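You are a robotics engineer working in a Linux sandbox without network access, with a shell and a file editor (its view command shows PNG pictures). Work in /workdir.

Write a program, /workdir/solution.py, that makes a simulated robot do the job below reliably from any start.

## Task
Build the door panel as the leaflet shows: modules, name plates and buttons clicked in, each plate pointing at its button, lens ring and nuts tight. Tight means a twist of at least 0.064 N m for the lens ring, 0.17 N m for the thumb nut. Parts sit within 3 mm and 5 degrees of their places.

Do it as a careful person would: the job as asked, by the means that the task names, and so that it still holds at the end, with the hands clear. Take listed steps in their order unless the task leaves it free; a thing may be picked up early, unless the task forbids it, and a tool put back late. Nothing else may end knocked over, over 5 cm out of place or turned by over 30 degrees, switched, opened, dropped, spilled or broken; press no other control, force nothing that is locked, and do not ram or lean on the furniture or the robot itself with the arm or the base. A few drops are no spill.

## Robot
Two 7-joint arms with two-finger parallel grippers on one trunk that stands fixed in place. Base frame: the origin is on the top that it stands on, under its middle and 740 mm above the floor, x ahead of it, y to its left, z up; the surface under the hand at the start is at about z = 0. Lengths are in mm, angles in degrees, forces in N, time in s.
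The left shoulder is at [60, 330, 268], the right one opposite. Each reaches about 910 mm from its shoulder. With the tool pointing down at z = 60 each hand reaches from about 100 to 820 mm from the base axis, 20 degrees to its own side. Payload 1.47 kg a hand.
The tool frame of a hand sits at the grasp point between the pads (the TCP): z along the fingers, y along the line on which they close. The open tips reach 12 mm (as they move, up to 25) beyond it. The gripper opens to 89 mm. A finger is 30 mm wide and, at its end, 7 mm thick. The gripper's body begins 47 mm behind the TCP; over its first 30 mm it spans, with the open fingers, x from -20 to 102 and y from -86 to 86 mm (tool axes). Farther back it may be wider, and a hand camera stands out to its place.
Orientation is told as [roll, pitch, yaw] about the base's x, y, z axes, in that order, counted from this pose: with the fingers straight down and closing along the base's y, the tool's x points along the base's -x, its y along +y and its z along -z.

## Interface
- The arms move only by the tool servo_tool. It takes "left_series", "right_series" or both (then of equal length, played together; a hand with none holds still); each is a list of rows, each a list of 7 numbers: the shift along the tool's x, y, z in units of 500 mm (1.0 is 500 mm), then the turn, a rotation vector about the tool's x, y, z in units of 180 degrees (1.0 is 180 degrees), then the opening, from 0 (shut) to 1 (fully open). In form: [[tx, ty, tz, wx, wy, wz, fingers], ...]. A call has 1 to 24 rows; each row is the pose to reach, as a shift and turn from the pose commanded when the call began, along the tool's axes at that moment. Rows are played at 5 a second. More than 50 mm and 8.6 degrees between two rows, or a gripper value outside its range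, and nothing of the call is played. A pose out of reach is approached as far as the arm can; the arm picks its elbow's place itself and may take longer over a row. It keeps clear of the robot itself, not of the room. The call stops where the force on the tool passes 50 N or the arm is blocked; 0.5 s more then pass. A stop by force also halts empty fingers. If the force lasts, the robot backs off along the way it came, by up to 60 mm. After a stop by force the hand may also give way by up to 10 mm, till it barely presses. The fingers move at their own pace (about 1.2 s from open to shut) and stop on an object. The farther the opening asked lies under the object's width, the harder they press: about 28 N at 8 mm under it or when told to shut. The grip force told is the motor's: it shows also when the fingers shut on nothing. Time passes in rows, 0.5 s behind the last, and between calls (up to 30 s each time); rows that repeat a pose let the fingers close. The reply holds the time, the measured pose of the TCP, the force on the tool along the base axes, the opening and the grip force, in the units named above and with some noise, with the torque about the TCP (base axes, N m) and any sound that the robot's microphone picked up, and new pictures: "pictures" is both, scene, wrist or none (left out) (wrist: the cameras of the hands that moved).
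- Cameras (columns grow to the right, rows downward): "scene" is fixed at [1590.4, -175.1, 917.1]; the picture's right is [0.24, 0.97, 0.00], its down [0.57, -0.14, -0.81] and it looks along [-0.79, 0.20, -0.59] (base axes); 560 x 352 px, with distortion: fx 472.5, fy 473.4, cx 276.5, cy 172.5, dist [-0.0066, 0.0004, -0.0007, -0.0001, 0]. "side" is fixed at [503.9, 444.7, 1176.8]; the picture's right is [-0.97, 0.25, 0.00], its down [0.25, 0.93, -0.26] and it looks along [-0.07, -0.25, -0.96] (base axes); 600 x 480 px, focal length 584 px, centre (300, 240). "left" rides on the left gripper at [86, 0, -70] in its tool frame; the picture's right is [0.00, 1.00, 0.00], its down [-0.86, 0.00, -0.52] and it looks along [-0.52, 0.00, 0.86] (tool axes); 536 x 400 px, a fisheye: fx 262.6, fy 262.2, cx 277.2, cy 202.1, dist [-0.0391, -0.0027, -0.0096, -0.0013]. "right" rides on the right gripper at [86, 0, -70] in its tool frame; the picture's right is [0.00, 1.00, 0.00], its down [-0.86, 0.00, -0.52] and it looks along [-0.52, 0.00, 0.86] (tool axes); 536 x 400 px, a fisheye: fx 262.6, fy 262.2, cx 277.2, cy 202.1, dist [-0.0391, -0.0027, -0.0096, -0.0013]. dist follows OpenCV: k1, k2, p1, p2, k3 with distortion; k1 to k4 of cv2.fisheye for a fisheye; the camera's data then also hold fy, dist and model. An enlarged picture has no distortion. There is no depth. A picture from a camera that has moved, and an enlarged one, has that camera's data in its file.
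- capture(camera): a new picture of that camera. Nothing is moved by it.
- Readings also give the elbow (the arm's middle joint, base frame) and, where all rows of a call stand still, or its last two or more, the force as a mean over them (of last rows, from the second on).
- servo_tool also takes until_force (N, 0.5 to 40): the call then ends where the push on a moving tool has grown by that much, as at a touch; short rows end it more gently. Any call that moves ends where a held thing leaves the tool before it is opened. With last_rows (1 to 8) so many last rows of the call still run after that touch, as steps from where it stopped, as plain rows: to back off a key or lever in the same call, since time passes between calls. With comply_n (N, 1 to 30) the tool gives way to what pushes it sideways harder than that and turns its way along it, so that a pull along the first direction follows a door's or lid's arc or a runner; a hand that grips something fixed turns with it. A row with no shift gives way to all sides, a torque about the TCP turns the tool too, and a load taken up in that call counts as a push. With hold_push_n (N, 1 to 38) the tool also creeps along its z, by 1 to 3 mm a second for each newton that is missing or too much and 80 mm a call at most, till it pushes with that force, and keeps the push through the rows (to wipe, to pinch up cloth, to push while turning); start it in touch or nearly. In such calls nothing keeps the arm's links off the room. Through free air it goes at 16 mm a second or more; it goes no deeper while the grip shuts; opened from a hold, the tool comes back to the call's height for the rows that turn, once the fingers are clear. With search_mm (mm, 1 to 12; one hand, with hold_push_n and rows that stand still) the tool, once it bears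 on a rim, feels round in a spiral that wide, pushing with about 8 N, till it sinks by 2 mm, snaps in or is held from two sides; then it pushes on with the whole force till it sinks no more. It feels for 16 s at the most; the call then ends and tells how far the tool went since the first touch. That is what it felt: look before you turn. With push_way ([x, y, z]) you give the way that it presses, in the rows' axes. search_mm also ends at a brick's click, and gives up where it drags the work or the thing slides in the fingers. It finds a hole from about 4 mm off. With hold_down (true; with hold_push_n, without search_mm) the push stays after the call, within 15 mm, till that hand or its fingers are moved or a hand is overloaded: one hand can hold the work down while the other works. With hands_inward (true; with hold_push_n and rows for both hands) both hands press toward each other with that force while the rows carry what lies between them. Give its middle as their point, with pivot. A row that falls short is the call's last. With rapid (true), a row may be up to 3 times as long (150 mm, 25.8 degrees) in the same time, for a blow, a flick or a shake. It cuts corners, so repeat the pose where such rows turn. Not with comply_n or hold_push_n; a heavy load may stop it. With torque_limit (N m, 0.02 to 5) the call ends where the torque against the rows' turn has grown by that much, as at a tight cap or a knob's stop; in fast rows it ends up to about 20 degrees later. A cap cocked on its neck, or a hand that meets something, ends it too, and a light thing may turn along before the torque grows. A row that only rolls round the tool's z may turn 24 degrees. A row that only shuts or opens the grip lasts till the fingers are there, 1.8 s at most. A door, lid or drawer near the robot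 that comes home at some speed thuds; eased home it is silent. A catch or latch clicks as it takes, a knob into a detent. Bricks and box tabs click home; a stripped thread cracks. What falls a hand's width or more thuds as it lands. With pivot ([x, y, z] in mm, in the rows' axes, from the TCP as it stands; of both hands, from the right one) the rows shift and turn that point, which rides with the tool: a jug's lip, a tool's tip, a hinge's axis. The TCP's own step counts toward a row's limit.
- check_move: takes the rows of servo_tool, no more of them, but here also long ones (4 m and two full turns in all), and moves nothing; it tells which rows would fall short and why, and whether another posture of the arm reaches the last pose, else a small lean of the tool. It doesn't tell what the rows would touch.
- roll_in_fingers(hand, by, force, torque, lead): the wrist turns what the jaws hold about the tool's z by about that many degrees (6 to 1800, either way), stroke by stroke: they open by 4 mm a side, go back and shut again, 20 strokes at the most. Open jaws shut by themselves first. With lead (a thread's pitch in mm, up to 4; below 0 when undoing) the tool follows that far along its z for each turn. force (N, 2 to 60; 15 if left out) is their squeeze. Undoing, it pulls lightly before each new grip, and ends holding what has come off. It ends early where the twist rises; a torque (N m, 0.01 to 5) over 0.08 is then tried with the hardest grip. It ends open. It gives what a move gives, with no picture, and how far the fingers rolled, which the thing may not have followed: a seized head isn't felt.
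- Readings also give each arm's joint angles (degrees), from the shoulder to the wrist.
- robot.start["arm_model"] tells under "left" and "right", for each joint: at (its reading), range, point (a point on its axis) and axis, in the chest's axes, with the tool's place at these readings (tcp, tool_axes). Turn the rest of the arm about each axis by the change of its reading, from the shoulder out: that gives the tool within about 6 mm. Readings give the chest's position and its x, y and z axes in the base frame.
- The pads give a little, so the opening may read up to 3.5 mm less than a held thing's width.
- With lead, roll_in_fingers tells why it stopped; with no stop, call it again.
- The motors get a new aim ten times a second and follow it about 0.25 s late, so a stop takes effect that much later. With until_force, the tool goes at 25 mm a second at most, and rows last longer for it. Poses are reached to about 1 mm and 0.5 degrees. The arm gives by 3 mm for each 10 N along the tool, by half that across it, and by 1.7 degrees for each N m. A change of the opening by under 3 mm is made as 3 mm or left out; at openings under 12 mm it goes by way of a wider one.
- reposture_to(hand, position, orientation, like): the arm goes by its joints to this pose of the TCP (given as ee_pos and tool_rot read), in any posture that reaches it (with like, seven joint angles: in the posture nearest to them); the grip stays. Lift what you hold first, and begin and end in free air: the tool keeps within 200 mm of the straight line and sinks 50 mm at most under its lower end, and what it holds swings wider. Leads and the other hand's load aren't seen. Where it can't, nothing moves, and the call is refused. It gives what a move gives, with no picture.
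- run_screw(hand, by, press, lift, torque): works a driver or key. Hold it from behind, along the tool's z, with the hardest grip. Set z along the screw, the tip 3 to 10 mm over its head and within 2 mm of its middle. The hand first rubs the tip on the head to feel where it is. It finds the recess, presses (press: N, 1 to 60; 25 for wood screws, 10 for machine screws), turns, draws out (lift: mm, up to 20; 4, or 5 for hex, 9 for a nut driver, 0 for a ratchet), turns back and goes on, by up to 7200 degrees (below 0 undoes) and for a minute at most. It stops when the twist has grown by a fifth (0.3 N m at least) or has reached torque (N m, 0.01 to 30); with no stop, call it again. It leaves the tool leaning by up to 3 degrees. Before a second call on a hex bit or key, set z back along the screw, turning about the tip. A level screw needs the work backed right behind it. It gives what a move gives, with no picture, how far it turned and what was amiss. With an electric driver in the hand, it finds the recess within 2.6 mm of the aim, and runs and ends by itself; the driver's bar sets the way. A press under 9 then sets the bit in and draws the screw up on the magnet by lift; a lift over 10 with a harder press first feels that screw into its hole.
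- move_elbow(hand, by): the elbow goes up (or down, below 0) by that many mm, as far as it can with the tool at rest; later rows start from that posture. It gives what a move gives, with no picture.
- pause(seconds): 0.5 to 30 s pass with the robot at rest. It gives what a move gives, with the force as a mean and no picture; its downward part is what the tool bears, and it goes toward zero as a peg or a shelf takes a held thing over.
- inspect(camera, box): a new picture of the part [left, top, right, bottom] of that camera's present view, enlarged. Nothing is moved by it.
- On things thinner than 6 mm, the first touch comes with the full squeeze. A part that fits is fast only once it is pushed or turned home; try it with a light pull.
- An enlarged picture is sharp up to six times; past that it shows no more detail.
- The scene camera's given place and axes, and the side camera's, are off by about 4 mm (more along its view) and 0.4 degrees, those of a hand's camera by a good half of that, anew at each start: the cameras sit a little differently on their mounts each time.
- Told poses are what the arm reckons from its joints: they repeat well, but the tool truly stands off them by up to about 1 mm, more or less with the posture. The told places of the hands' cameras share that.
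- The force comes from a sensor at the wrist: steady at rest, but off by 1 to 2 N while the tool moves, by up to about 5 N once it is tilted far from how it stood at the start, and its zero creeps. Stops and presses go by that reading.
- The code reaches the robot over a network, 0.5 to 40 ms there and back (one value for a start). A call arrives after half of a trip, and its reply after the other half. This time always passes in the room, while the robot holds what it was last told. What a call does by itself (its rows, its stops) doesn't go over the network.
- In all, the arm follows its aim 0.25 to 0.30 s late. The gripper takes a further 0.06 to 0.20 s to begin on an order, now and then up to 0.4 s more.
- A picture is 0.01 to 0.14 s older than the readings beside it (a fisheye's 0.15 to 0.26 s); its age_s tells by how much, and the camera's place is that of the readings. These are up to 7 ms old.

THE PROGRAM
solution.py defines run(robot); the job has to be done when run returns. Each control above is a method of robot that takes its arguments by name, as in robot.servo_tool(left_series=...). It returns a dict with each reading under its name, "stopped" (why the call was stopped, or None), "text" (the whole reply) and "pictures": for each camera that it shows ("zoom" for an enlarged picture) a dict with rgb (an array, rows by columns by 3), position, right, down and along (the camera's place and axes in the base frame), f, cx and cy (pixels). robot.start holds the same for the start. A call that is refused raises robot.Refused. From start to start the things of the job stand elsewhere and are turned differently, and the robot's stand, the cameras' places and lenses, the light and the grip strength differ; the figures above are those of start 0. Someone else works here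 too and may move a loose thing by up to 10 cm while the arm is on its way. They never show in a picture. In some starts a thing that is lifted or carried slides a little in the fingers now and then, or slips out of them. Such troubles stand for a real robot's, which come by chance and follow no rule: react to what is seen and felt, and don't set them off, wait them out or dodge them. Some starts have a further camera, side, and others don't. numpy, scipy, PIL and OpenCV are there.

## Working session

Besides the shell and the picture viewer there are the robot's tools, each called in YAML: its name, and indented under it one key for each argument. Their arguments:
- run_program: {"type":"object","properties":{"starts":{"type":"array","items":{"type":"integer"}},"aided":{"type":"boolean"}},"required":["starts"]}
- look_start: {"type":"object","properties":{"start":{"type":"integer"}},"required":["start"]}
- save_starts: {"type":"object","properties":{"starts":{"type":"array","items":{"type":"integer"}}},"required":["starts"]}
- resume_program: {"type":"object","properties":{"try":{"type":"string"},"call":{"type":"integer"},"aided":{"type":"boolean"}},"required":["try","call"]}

Start 0 reads:
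time: 0.0
left_ee_pos: [260.1, 676.8, 286.3]
left_tool_rot: [-0.1, -0.1, -0.1]
left_wrist_force: [0.0, -0.1, 0.0]
left_ft_torque: [0.01, 0.0, 0.0]
left_finger_gap: 88.8
left_grasp_force: 0.0
left_joint angles: [-97.1, -18.2, 32.5, 122.7, 10.2, 73.1, 111.0]
left_elbow: [94.0, 285.1, 560.2]
right_ee_pos: [500.5, -4.5, 311.3]
right_tool_rot: [0.0, 0.0, 0.0]
right_wrist_force: [0.0, 0.0, 0.0]
right_ft_torque: [-0.01, 0.0, 0.0]
right_finger_gap: 88.8
right_grasp_force: 0.1
right_joint angles: [23.3, 14.3, 15.6, 85.8, -3.8, 80.4, -141.0]
right_elbow: [166.3, -269.1, 539.0]
chest position: [0.1, -0.1, 267.8]
chest axes: [[1.0, 0.0, 0.0], [0.0, 1.0, 0.0], [0.0, 0.0, 1.0]]
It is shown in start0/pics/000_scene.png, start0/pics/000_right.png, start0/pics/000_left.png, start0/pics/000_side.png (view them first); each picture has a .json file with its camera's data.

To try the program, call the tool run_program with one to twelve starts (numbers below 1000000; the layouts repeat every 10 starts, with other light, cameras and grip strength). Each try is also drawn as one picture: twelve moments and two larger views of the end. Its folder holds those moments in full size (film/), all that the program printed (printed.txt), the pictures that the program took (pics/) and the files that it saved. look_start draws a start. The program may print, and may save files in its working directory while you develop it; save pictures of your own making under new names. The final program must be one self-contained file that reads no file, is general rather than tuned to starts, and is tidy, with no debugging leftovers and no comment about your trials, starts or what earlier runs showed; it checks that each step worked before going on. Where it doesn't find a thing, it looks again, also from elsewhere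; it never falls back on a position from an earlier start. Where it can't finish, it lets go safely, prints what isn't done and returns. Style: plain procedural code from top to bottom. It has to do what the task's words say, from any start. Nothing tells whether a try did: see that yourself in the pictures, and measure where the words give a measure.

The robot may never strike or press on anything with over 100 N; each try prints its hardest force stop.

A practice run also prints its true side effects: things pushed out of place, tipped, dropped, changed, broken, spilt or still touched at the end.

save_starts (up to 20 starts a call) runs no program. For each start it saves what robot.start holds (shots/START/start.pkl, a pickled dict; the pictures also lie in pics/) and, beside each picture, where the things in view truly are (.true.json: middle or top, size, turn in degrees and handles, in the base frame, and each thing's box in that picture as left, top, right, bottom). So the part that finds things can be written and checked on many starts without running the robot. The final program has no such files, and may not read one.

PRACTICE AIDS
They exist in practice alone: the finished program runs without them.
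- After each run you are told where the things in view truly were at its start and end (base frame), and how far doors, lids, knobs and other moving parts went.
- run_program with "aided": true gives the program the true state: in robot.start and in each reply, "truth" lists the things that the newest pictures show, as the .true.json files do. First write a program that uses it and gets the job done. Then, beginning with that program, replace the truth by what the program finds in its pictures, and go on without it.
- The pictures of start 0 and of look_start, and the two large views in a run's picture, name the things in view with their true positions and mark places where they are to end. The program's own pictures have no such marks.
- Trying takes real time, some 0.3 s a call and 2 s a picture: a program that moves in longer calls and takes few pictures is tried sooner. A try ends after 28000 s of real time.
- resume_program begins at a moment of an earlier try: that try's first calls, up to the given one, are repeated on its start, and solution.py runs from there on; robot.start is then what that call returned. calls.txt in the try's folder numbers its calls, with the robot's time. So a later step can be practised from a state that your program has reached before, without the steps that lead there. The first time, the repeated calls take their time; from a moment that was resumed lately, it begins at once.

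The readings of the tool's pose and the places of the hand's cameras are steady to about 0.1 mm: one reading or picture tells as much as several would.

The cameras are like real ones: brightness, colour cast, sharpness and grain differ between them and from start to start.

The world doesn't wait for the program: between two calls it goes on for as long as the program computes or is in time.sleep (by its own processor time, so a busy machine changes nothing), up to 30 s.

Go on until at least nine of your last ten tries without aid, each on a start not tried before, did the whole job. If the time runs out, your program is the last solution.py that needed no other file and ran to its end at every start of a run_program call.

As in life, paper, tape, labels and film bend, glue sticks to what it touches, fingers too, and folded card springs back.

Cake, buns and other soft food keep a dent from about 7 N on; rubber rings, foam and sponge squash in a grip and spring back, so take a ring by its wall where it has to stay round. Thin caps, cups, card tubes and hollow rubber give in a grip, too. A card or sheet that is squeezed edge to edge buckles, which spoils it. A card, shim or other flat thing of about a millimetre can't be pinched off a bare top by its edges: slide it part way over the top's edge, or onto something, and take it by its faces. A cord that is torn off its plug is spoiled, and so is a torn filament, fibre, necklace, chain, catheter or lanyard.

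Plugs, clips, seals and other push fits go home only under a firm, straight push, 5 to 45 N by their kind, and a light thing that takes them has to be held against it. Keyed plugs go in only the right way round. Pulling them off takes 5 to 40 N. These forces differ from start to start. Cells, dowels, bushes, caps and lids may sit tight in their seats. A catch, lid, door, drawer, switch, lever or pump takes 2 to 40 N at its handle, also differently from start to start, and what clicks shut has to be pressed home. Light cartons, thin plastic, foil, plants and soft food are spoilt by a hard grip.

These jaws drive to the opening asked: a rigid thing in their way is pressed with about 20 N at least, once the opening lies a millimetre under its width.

```bash
cd /workdir && ls -laR . | head -50 && cat start0/pics/*.json
```

```text
.:
total 16
drwxr-xr-x  4 agent agent 4096 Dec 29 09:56 .
drwxr-xr-x 22 root  root  4096 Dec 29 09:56 ..
drwxr-xr-x  2 agent agent 4096 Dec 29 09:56 pics
drwxr-xr-x  3 agent agent 4096 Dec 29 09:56 start0

./pics:
total 8
drwxr-xr-x 2 agent agent 4096 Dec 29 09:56 .
drwxr-xr-x 4 agent agent 4096 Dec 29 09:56 ..

./start0:
total 12
drwxr-xr-x 3 agent agent 4096 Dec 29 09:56 .
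drwxr-xr-x 4 agent agent 4096 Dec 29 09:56 ..
drwxr-xr-x 2 agent agent 4096 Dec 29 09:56 pics

./start0/pics:
total 1548
drwxr-xr-x 2 agent agent   4096 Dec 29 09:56 .
drwxr-xr-x 3 agent agent   4096 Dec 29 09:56 ..
-rw-r--r-- 1 agent agent    270 Jan  1  1970 000_left.json
-rw-r--r-- 1 agent agent 337644 Jan  1  1970 000_left.png
-rw-r--r-- 1 agent agent    269 Jan  1  1970 000_right.json
-rw-r--r-- 1 agent agent 311971 Jan  1  1970 000_right.png
-rw-r--r-- 1 agent agent    276 Jan  1  1970 000_scene.json
-rw-r--r-- 1 agent agent 351489 Jan  1  1970 000_scene.png
-rw-r--r-- 1 agent agent    195 Jan  1  1970 000_side.json
-rw-r--r-- 1 agent agent 549304 Jan  1  1970 000_side.png
{"position": [174.9, 677.0, 357.0], "right": [0.002, 1.0, -0.0009], "down": [0.856, -0.0013, 0.5169], "along": [0.5169, -0.0018, -0.856], "f": 262.6, "cx": 277.2, "cy": 202.1, "fy": 262.2, "dist": [-0.0391, -0.0027, -0.0096, -0.0013], "model": "fisheye", "age_s": 0.196}{"position": [415.3, -4.3, 381.8], "right": [0.0008, 1.0, -0.0001], "down": [0.857, -0.0007, 0.5153], "along": [0.5153, -0.0005, -0.857], "f": 262.6, "cx": 277.2, "cy": 202.1, "fy": 262.2, "dist": [-0.0391, -0.0027, -0.0096, -0.0013], "model": "fisheye", "age_s": 0.18}{"position": [1590.4, -175.1, 917.1], "right": [0.2446, 0.9696, 0.0], "down": [0.5676, -0.1432, -0.8108], "along": [-0.7861, 0.1983, -0.5854], "f": 472.5, "cx": 276.5, "cy": 172.5, "fy": 473.4, "dist": [-0.0066, 0.0004, -0.0007, -0.0001, 0], "model": "radial", "age_s": 0.038}{"position": [503.9, 444.7, 1176.8], "right": [-0.967, 0.2549, 0.0], "down": [0.2459, 0.9331, -0.2625], "along": [-0.0669, -0.2538, -0.9649], "f": 584.2, "cx": 300.0, "cy": 240.0, "age_s": 0.044}
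```

View /workdir/start0/pics/000_scene.png

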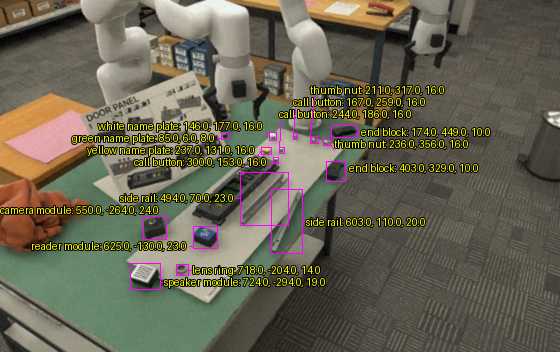

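View /workdir/start0/pics/000_right.png

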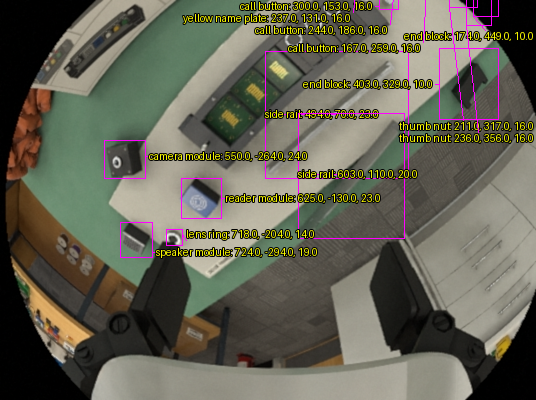

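View /workdir/start0/pics/000_left.png

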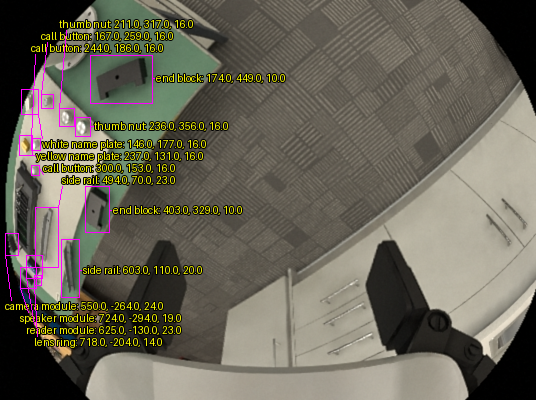

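View /workdir/start0/pics/000_side.png

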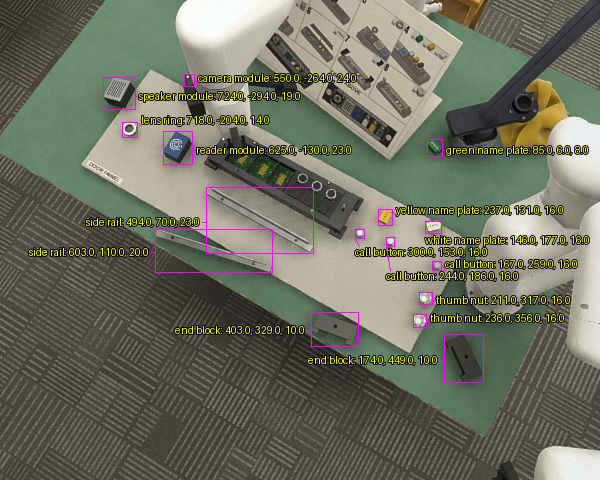

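save_starts:
  starts: [0,1,2,3,4,5,6,7,8,9,10,11,12,13,14,15,16,17,18,19]

```text
shots/0: start.pkl, pics/000_scene.true.json, pics/000_right.true.json, pics/000_left.true.json, pics/000_side.true.json
shots/1: start.pkl, pics/000_scene.true.json, pics/000_right.true.json, pics/000_left.true.json, pics/000_side.true.json
shots/2: start.pkl, pics/000_scene.true.json, pics/000_right.true.json, pics/000_left.true.json, pics/000_side.true.json
shots/3: start.pkl, pics/000_scene.true.json, pics/000_right.true.json, pics/000_left.true.json, pics/000_side.true.json
shots/4: start.pkl, pics/000_scene.true.json, pics/000_right.true.json, pics/000_left.true.json, pics/000_side.true.json
shots/5: start.pkl, pics/000_scene.true.json, pics/000_right.true.json, pics/000_left.true.json, pics/000_side.true.json
shots/6: start.pkl, pics/000_scene.true.json, pics/000_right.true.json, pics/000_left.true.json, pics/000_side.true.json
shots/7: start.pkl, pics/000_scene.true.json, pics/000_right.true.json, pics/000_left.true.json, pics/000_side.true.json
shots/8: start.pkl, pics/000_scene.true.json, pics/000_right.true.json, pics/000_left.true.json, pics/000_side.true.json
shots/9: start.pkl, pics/000_scene.true.json, pics/000_right.true.json, pics/000_left.true.json, pics/000_side.true.json
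shots/10: start.pkl, pics/000_scene.true.json, pics/000_right.true.json, pics/000_left.true.json, pics/000_side.true.json
shots/11: start.pkl, pics/000_scene.true.json, pics/000_right.true.json, pics/000_left.true.json, pics/000_side.true.json
shots/12: start.pkl, pics/000_scene.true.json, pics/000_right.true.json, pics/000_left.true.json, pics/000_side.true.json
shots/13: start.pkl, pics/000_scene.true.json, pics/000_right.true.json, pics/000_left.true.json, pics/000_side.true.json
shots/14: start.pkl, pics/000_scene.true.json, pics/000_right.true.json, pics/000_left.true.json, pics/000_side.true.json
shots/15: start.pkl, pics/000_scene.true.json, pics/000_right.true.json, pics/000_left.true.json, pics/000_side.true.json
shots/16: start.pkl, pics/000_scene.true.json, pics/000_right.true.json, pics/000_left.true.json, pics/000_side.true.json
shots/17: start.pkl, pics/000_scene.true.json, pics/000_right.true.json, pics/000_left.true.json, pics/000_side.true.json
shots/18: start.pkl, pics/000_scene.true.json, pics/000_right.true.json, pics/000_left.true.json, pics/000_side.true.json
shots/19: start.pkl, pics/000_scene.true.json, pics/000_right.true.json, pics/000_left.true.json, pics/000_side.true.json
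```

```bash
cd /workdir && ls -R . | head -80; nproc; free -g; python3 -c "import cv2, scipy, numpy, sys; print(cv2.__version__, scipy.__version__, numpy.__version__, sys.version)"; pip list 2>/dev/null
```

```text
.:
pics
shots
start0

./pics:

./shots:
0
1
10
11
12
13
14
15
16
17
18
19
2
3
4
5
6
7
8
9

./shots/0:
pics
start.pkl

./shots/0/pics:
000_left.json
000_left.png
000_left.true.json
000_right.json
000_right.png
000_right.true.json
000_scene.json
000_scene.png
000_scene.true.json
000_side.json
000_side.png
000_side.true.json

./shots/1:
pics
start.pkl

./shots/1/pics:
000_left.json
000_left.png
000_left.true.json
000_right.json
000_right.png
000_right.true.json
000_scene.json
000_scene.png
000_scene.true.json
000_side.json
000_side.png
000_side.true.json

./shots/10:
pics
start.pkl

./shots/10/pics:
000_left.json
000_left.png
000_left.true.json
000_right.json
000_right.png
000_right.true.json
000_scene.json
000_scene.png
000_scene.true.json
000_side.json
2
               total        used        free      shared  buff/cache   available
Mem:               3           0           3           0           0           3
Swap:              0           0           0
4.12.0 1.16.1 2.3.5 3.13.15 (main, Aug  5 2026, 12:25:43) [GCC 15.3.0]
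```

```bash
cd /workdir && cat shots/0/pics/000_side.true.json; echo; python3 -c "
import pickle
d=pickle.load(open('shots/0/start.pkl','rb'))
for k,v in d.items():
    if k=='pictures':
        for kk,vv in v.items(): print(kk,{a:(b if a!='rgb' else b.shape) for a,b in vv.items()})
    else: print(k,':',v)
"
```

```text
{"time_s": 0.0, "things": [{"name": "side rail", "centre": [494.0, 70.0, 23.0], "size": [254.0, 14.0, 30.0], "yaw": 135.0, "tilt": 0, "foot_top_z": [8.0, 38.0], "box": [206, 187, 313, 253]}, {"name": "end block", "centre": [174.0, 449.0, 10.0], "size": [41.0, 84.0, 20.0], "yaw": -173.0, "tilt": 0, "foot_top_z": [0.0, 20.0], "box": [444, 334, 483, 382]}, {"name": "side rail", "centre": [603.0, 110.0, 20.0], "size": [254.0, 14.0, 30.0], "yaw": 147.0, "tilt": 9, "foot_top_z": [0.0, 40.0], "box": [155, 229, 272, 272]}, {"name": "end block", "centre": [403.0, 329.0, 10.0], "size": [41.0, 84.0, 20.0], "yaw": -125.0, "tilt": 0, "foot_top_z": [0.0, 20.0], "box": [311, 312, 358, 346]}, {"name": "camera module", "centre": [550.0, -264.0, 24.0], "size": [52.0, 54.0, 36.0], "yaw": -177.0, "tilt": 10, "foot_top_z": [0.0, 48.0], "box": [184, 74, 194, 86]}, {"name": "speaker module", "centre": [724.0, -294.0, 19.0], "size": [44.0, 54.0, 30.0], "yaw": 144.0, "tilt": 11, "foot_top_z": [0.0, 39.0], "box": [103, 77, 135, 109]}, {"name": "reader module", "centre": [625.0, -130.0, 23.0], "size": [36.0, 54.0, 30.0], "yaw": 138.0, "tilt": 0, "foot_top_z": [8.0, 38.0], "box": [163, 131, 192, 164]}, {"name": "lens ring", "centre": [718.0, -204.0, 14.0], "size": [29.0, 29.0, 11.0], "yaw": 111.0, "tilt": 0, "foot_top_z": [8.0, 19.0], "box": [122, 122, 137, 137]}, {"name": "white name plate", "centre": [146.0, 177.0, 16.0], "size": [18.0, 30.0, 15.0], "yaw": 90.0, "tilt": 0, "foot_top_z":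 [8.0, 23.0], "box": [425, 221, 441, 233]}, {"name": "call button", "centre": [300.0, 153.0, 16.0], "size": [16.0, 16.0, 16.0], "yaw": 153.0, "tilt": 0, "foot_top_z": [8.0, 24.0], "box": [355, 229, 364, 238]}, {"name": "yellow name plate", "centre": [237.0, 131.0, 16.0], "size": [18.0, 30.0, 15.0], "yaw": 135.0, "tilt": 0, "foot_top_z": [8.0, 23.0], "box": [378, 209, 392, 225]}, {"name": "call button", "centre": [244.0, 186.0, 16.0], "size": [16.0, 16.0, 16.0], "yaw": 96.0, "tilt": 0, "foot_top_z": [8.0, 24.0], "box": [386, 237, 394, 246]}, {"name": "green name plate", "centre": [85.0, 6.0, 8.0], "size": [18.0, 30.0, 15.0], "yaw": 23.0, "tilt": 0, "foot_top_z": [0.0, 15.0], "box": [427, 139, 442, 156]}, {"name": "call button", "centre": [167.0, 259.0, 16.0], "size": [16.0, 16.0, 16.0], "yaw": -46.0, "tilt": 0, "foot_top_z": [8.0, 24.0], "box": [432, 261, 441, 270]}, {"name": "thumb nut", "centre": [211.0, 317.0, 16.0], "size": [23.0, 23.0, 16.0], "yaw": -88.0, "tilt": 0, "foot_top_z": [8.0, 24.0], "box": [419, 292, 432, 304]}, {"name": "thumb nut", "centre": [236.0, 356.0, 16.0], "size": [23.0, 23.0, 16.0], "yaw": 149.0, "tilt": 0, "foot_top_z": [8.0, 24.0], "box": [413, 314, 426, 327]}]}
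stopped : None
text : time: 0.0
left_ee_pos: [260.1, 676.8, 286.3]
left_tool_rot: [-0.1, -0.1, -0.1]
left_wrist_force: [0.0, -0.1, 0.0]
left_ft_torque: [0.01, 0.0, 0.0]
left_finger_gap: 88.8
left_grasp_force: 0.0
left_joint angles: [-97.1, -18.2, 32.5, 122.7, 10.2, 73.1, 111.0]
left_elbow: [94.0, 285.1, 560.2]
right_ee_pos: [500.5, -4.5, 311.3]
right_tool_rot: [0.0, 0.0, 0.0]
right_wrist_force: [0.0, 0.0, 0.0]
right_ft_torque: [-0.01, 0.0, 0.0]
right_finger_gap: 88.8
right_grasp_force: 0.1
right_joint angles: [23.3, 14.3, 15.6, 85.8, -3.8, 80.4, -141.0]
right_elbow: [166.3, -269.1, 539.0]
chest position: [0.1, -0.1, 267.8]
chest axes: [[1.0, 0.0, 0.0], [0.0, 1.0, 0.0], [0.0, 0.0, 1.0]]
time : 0.0
left_ee_pos : [260.1, 676.8, 286.3]
left_tool_rot : [-0.1, -0.1, -0.1]
left_wrist_force : [0.0, -0.1, 0.0]
left_ft_torque : [0.01, 0.0, 0.0]
left_finger_gap : 88.8
left_grasp_force : 0.0
left_joint angles : [-97.1, -18.2, 32.5, 122.7, 10.2, 73.1, 111.0]
left_elbow : [94.0, 285.1, 560.2]
right_ee_pos : [500.5, -4.5, 311.3]
right_tool_rot : [0.0, 0.0, 0.0]
right_wrist_force : [0.0, 0.0, 0.0]
right_ft_torque : [-0.01, 0.0, 0.0]
right_finger_gap : 88.8
right_grasp_force : 0.1
right_joint angles : [23.3, 14.3, 15.6, 85.8, -3.8, 80.4, -141.0]
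right_elbow : [166.3, -269.1, 539.0]
chest position : [0.1, -0.1, 267.8]
chest axes : [[1.0, 0.0, 0.0], [0.0, 1.0, 0.0], [0.0, 0.0, 1.0]]
scene {'position': array([1590.4, -175.1,  917.1]), 'right': array([0.2446, 0.9696, 0.    ]), 'down': array([ 0.5676, -0.1432, -0.8108]), 'along': array([-0.7861,  0.1983, -0.5854]), 'f': 472.5, 'cx': 276.5, 'cy': 172.5, 'fy': 473.4, 'dist': array([-0.0066,  0.0004, -0.0007, -0.0001,  0.    ]), 'model': 'radial', 'age_s': 0.038, 'rgb': (352, 560, 3)}
right {'position': array([415.3,  -4.3, 381.8]), 'right': array([ 8.e-04,  1.e+00, -1.e-04]), 'down': array([ 8.570e-01, -7.000e-04,  5.153e-01]), 'along': array([ 5.153e-01, -5.000e-04, -8.570e-01]), 'f': 262.6, 'cx': 277.2, 'cy': 202.1, 'fy': 262.2, 'dist': array([-0.0391, -0.0027, -0.0096, -0.0013]), 'model': 'fisheye', 'age_s': 0.18, 'rgb': (400, 536, 3)}
left {'position': array([174.9, 677. , 357. ]), 'right': array([ 2.e-03,  1.e+00, -9.e-04]), 'down': array([ 0.856 , -0.0013,  0.5169]), 'along': array([ 0.5169, -0.0018, -0.856 ]), 'f': 262.6, 'cx': 277.2, 'cy': 202.1, 'fy': 262.2, 'dist': array([-0.0391, -0.0027, -0.0096, -0.0013]), 'model': 'fisheye', 'age_s': 0.196, 'rgb': (400, 536, 3)}
side {'position': array([ 503.9,  444.7, 1176.8]), 'right': array([-0.967 ,  0.2549,  0.    ]), 'down': array([ 0.2459,  0.9331, -0.2625]), 'along': array([-0.0669, -0.2538, -0.9649]), 'f': 584.2, 'cx': 300.0, 'cy': 240.0, 'age_s': 0.044, 'rgb': (480, 600, 3)}
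arm_model : {'left': {'at': [-97.09, -18.16, 32.46, 122.71, 10.17, 73.05, 111.0], 'range': [[-175.0, 175.0], [-116.0, 118.0], [-175.0, 175.0], [-3.0, 181.0], [-175.0, 175.0], [-95.0, 178.0], [-175.0, 175.0]], 'point': [[60.0, 330.0, 0.0], [60.0, 330.0, 0.0], [71.3, 239.4, 278.4], [94.0, 284.6, 292.2], [232.6, 606.2, 265.1], [232.6, 606.2, 265.1], [260.0, 677.0, 168.1]], 'axis': [[0.0, 0.0, -1.0], [-0.9924, -0.1234, 0.0], [-0.0385, 0.3093, -0.9502], [-0.9002, 0.402, 0.1673], [-0.3441, -0.8923, 0.2922], [-0.9332, 0.3594, -0.0016], [-0.0012, 0.0012, 1.0]], 'slides': [False, False, False, False, False, False, False], 'tcp': [260.2, 676.8, 18.3], 'tool_axes': [[-1.0, 0.0012, -0.0012], [0.0012, 1.0, -0.0012], [0.0012, -0.0012, -1.0]]}, 'right': {'at': [23.31, 14.34, 15.55, 85.83, -3.85, 80.39, -140.96], 'range': [[-175.0, 175.0], [-116.0, 118.0], [-175.0, 175.0], [-3.0, 181.0], [-175.0, 175.0], [-95.0, 178.0], [-175.0, 175.0]], 'point': [[60.0, -330.0, 0.0], [60.0, -330.0, 0.0], [126.7, -301.3, 283.9], [166.1, -269.0, 271.4], [441.7, -52.2, 290.2], [441.7, -52.2, 290.2], [500.6, -4.3, 193.1]], 'axis': [[0.0, 0.0, 1.0], [-0.3957, 0.9184, 0.0], [0.2275, 0.098, 0.9688], [-0.6197, 0.782, 0.0664], [0.7657, 0.621, -0.1677], [-0.6299, 0.7767, 0.0003], [-0.0008, -0.0003, -1.0]], 'slides': [False, False, False, False, False, False, False], 'tcp': [500.5, -4.4, 43.3], 'tool_axes': [[-1.0, 0.0, 0.0008], [0.0, 1.0, -0.0003], [-0.0008, -0.0003, -1.0]]}}
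```

```bash
cd /workdir && mkdir -p v && cat > mont.py <<'E'
import sys, cv2, numpy as np
def mont(files, out, cols, scale=1.0, labels=None):
    ims=[cv2.imread(f) if isinstance(f,str) else f for f in files]
    ims=[cv2.resize(i,None,fx=scale,fy=scale,interpolation=cv2.INTER_CUBIC if scale>1 else cv2.INTER_AREA) if i is not None else np.zeros((10,10,3),np.uint8) for i in ims]
    h=max(i.shape[0] for i in ims); w=max(i.shape[1] for i in ims)
    rows=(len(ims)+cols-1)//cols
    M=np.zeros((rows*h,cols*w,3),np.uint8)
    for k,i in enumerate(ims):
        r,c=divmod(k,cols); M[r*h:r*h+i.shape[0],c*w:c*w+i.shape[1]]=i
        if labels: cv2.putText(M,str(labels[k]),(c*w+4,r*h+16),0,0.5,(0,255,255),1)
    cv2.imwrite(out,M)
if __name__=='__main__':
    mont(sys.argv[4:],sys.argv[1],int(sys.argv[2]),float(sys.argv[3]))
E
python3 mont.py v/a.png 3 1 shots/{0,1,2,3,4,5}/pics/000_side.png; python3 mont.py v/b.png 3 1 shots/{6,7,8,9,10,11}/pics/000_side.png; python3 mont.py v/c.png 3 1 shots/{0,1,2,3,4,5,6,7,8,9,10,11}/pics/000_scene.png
```

```text
(no output)
```

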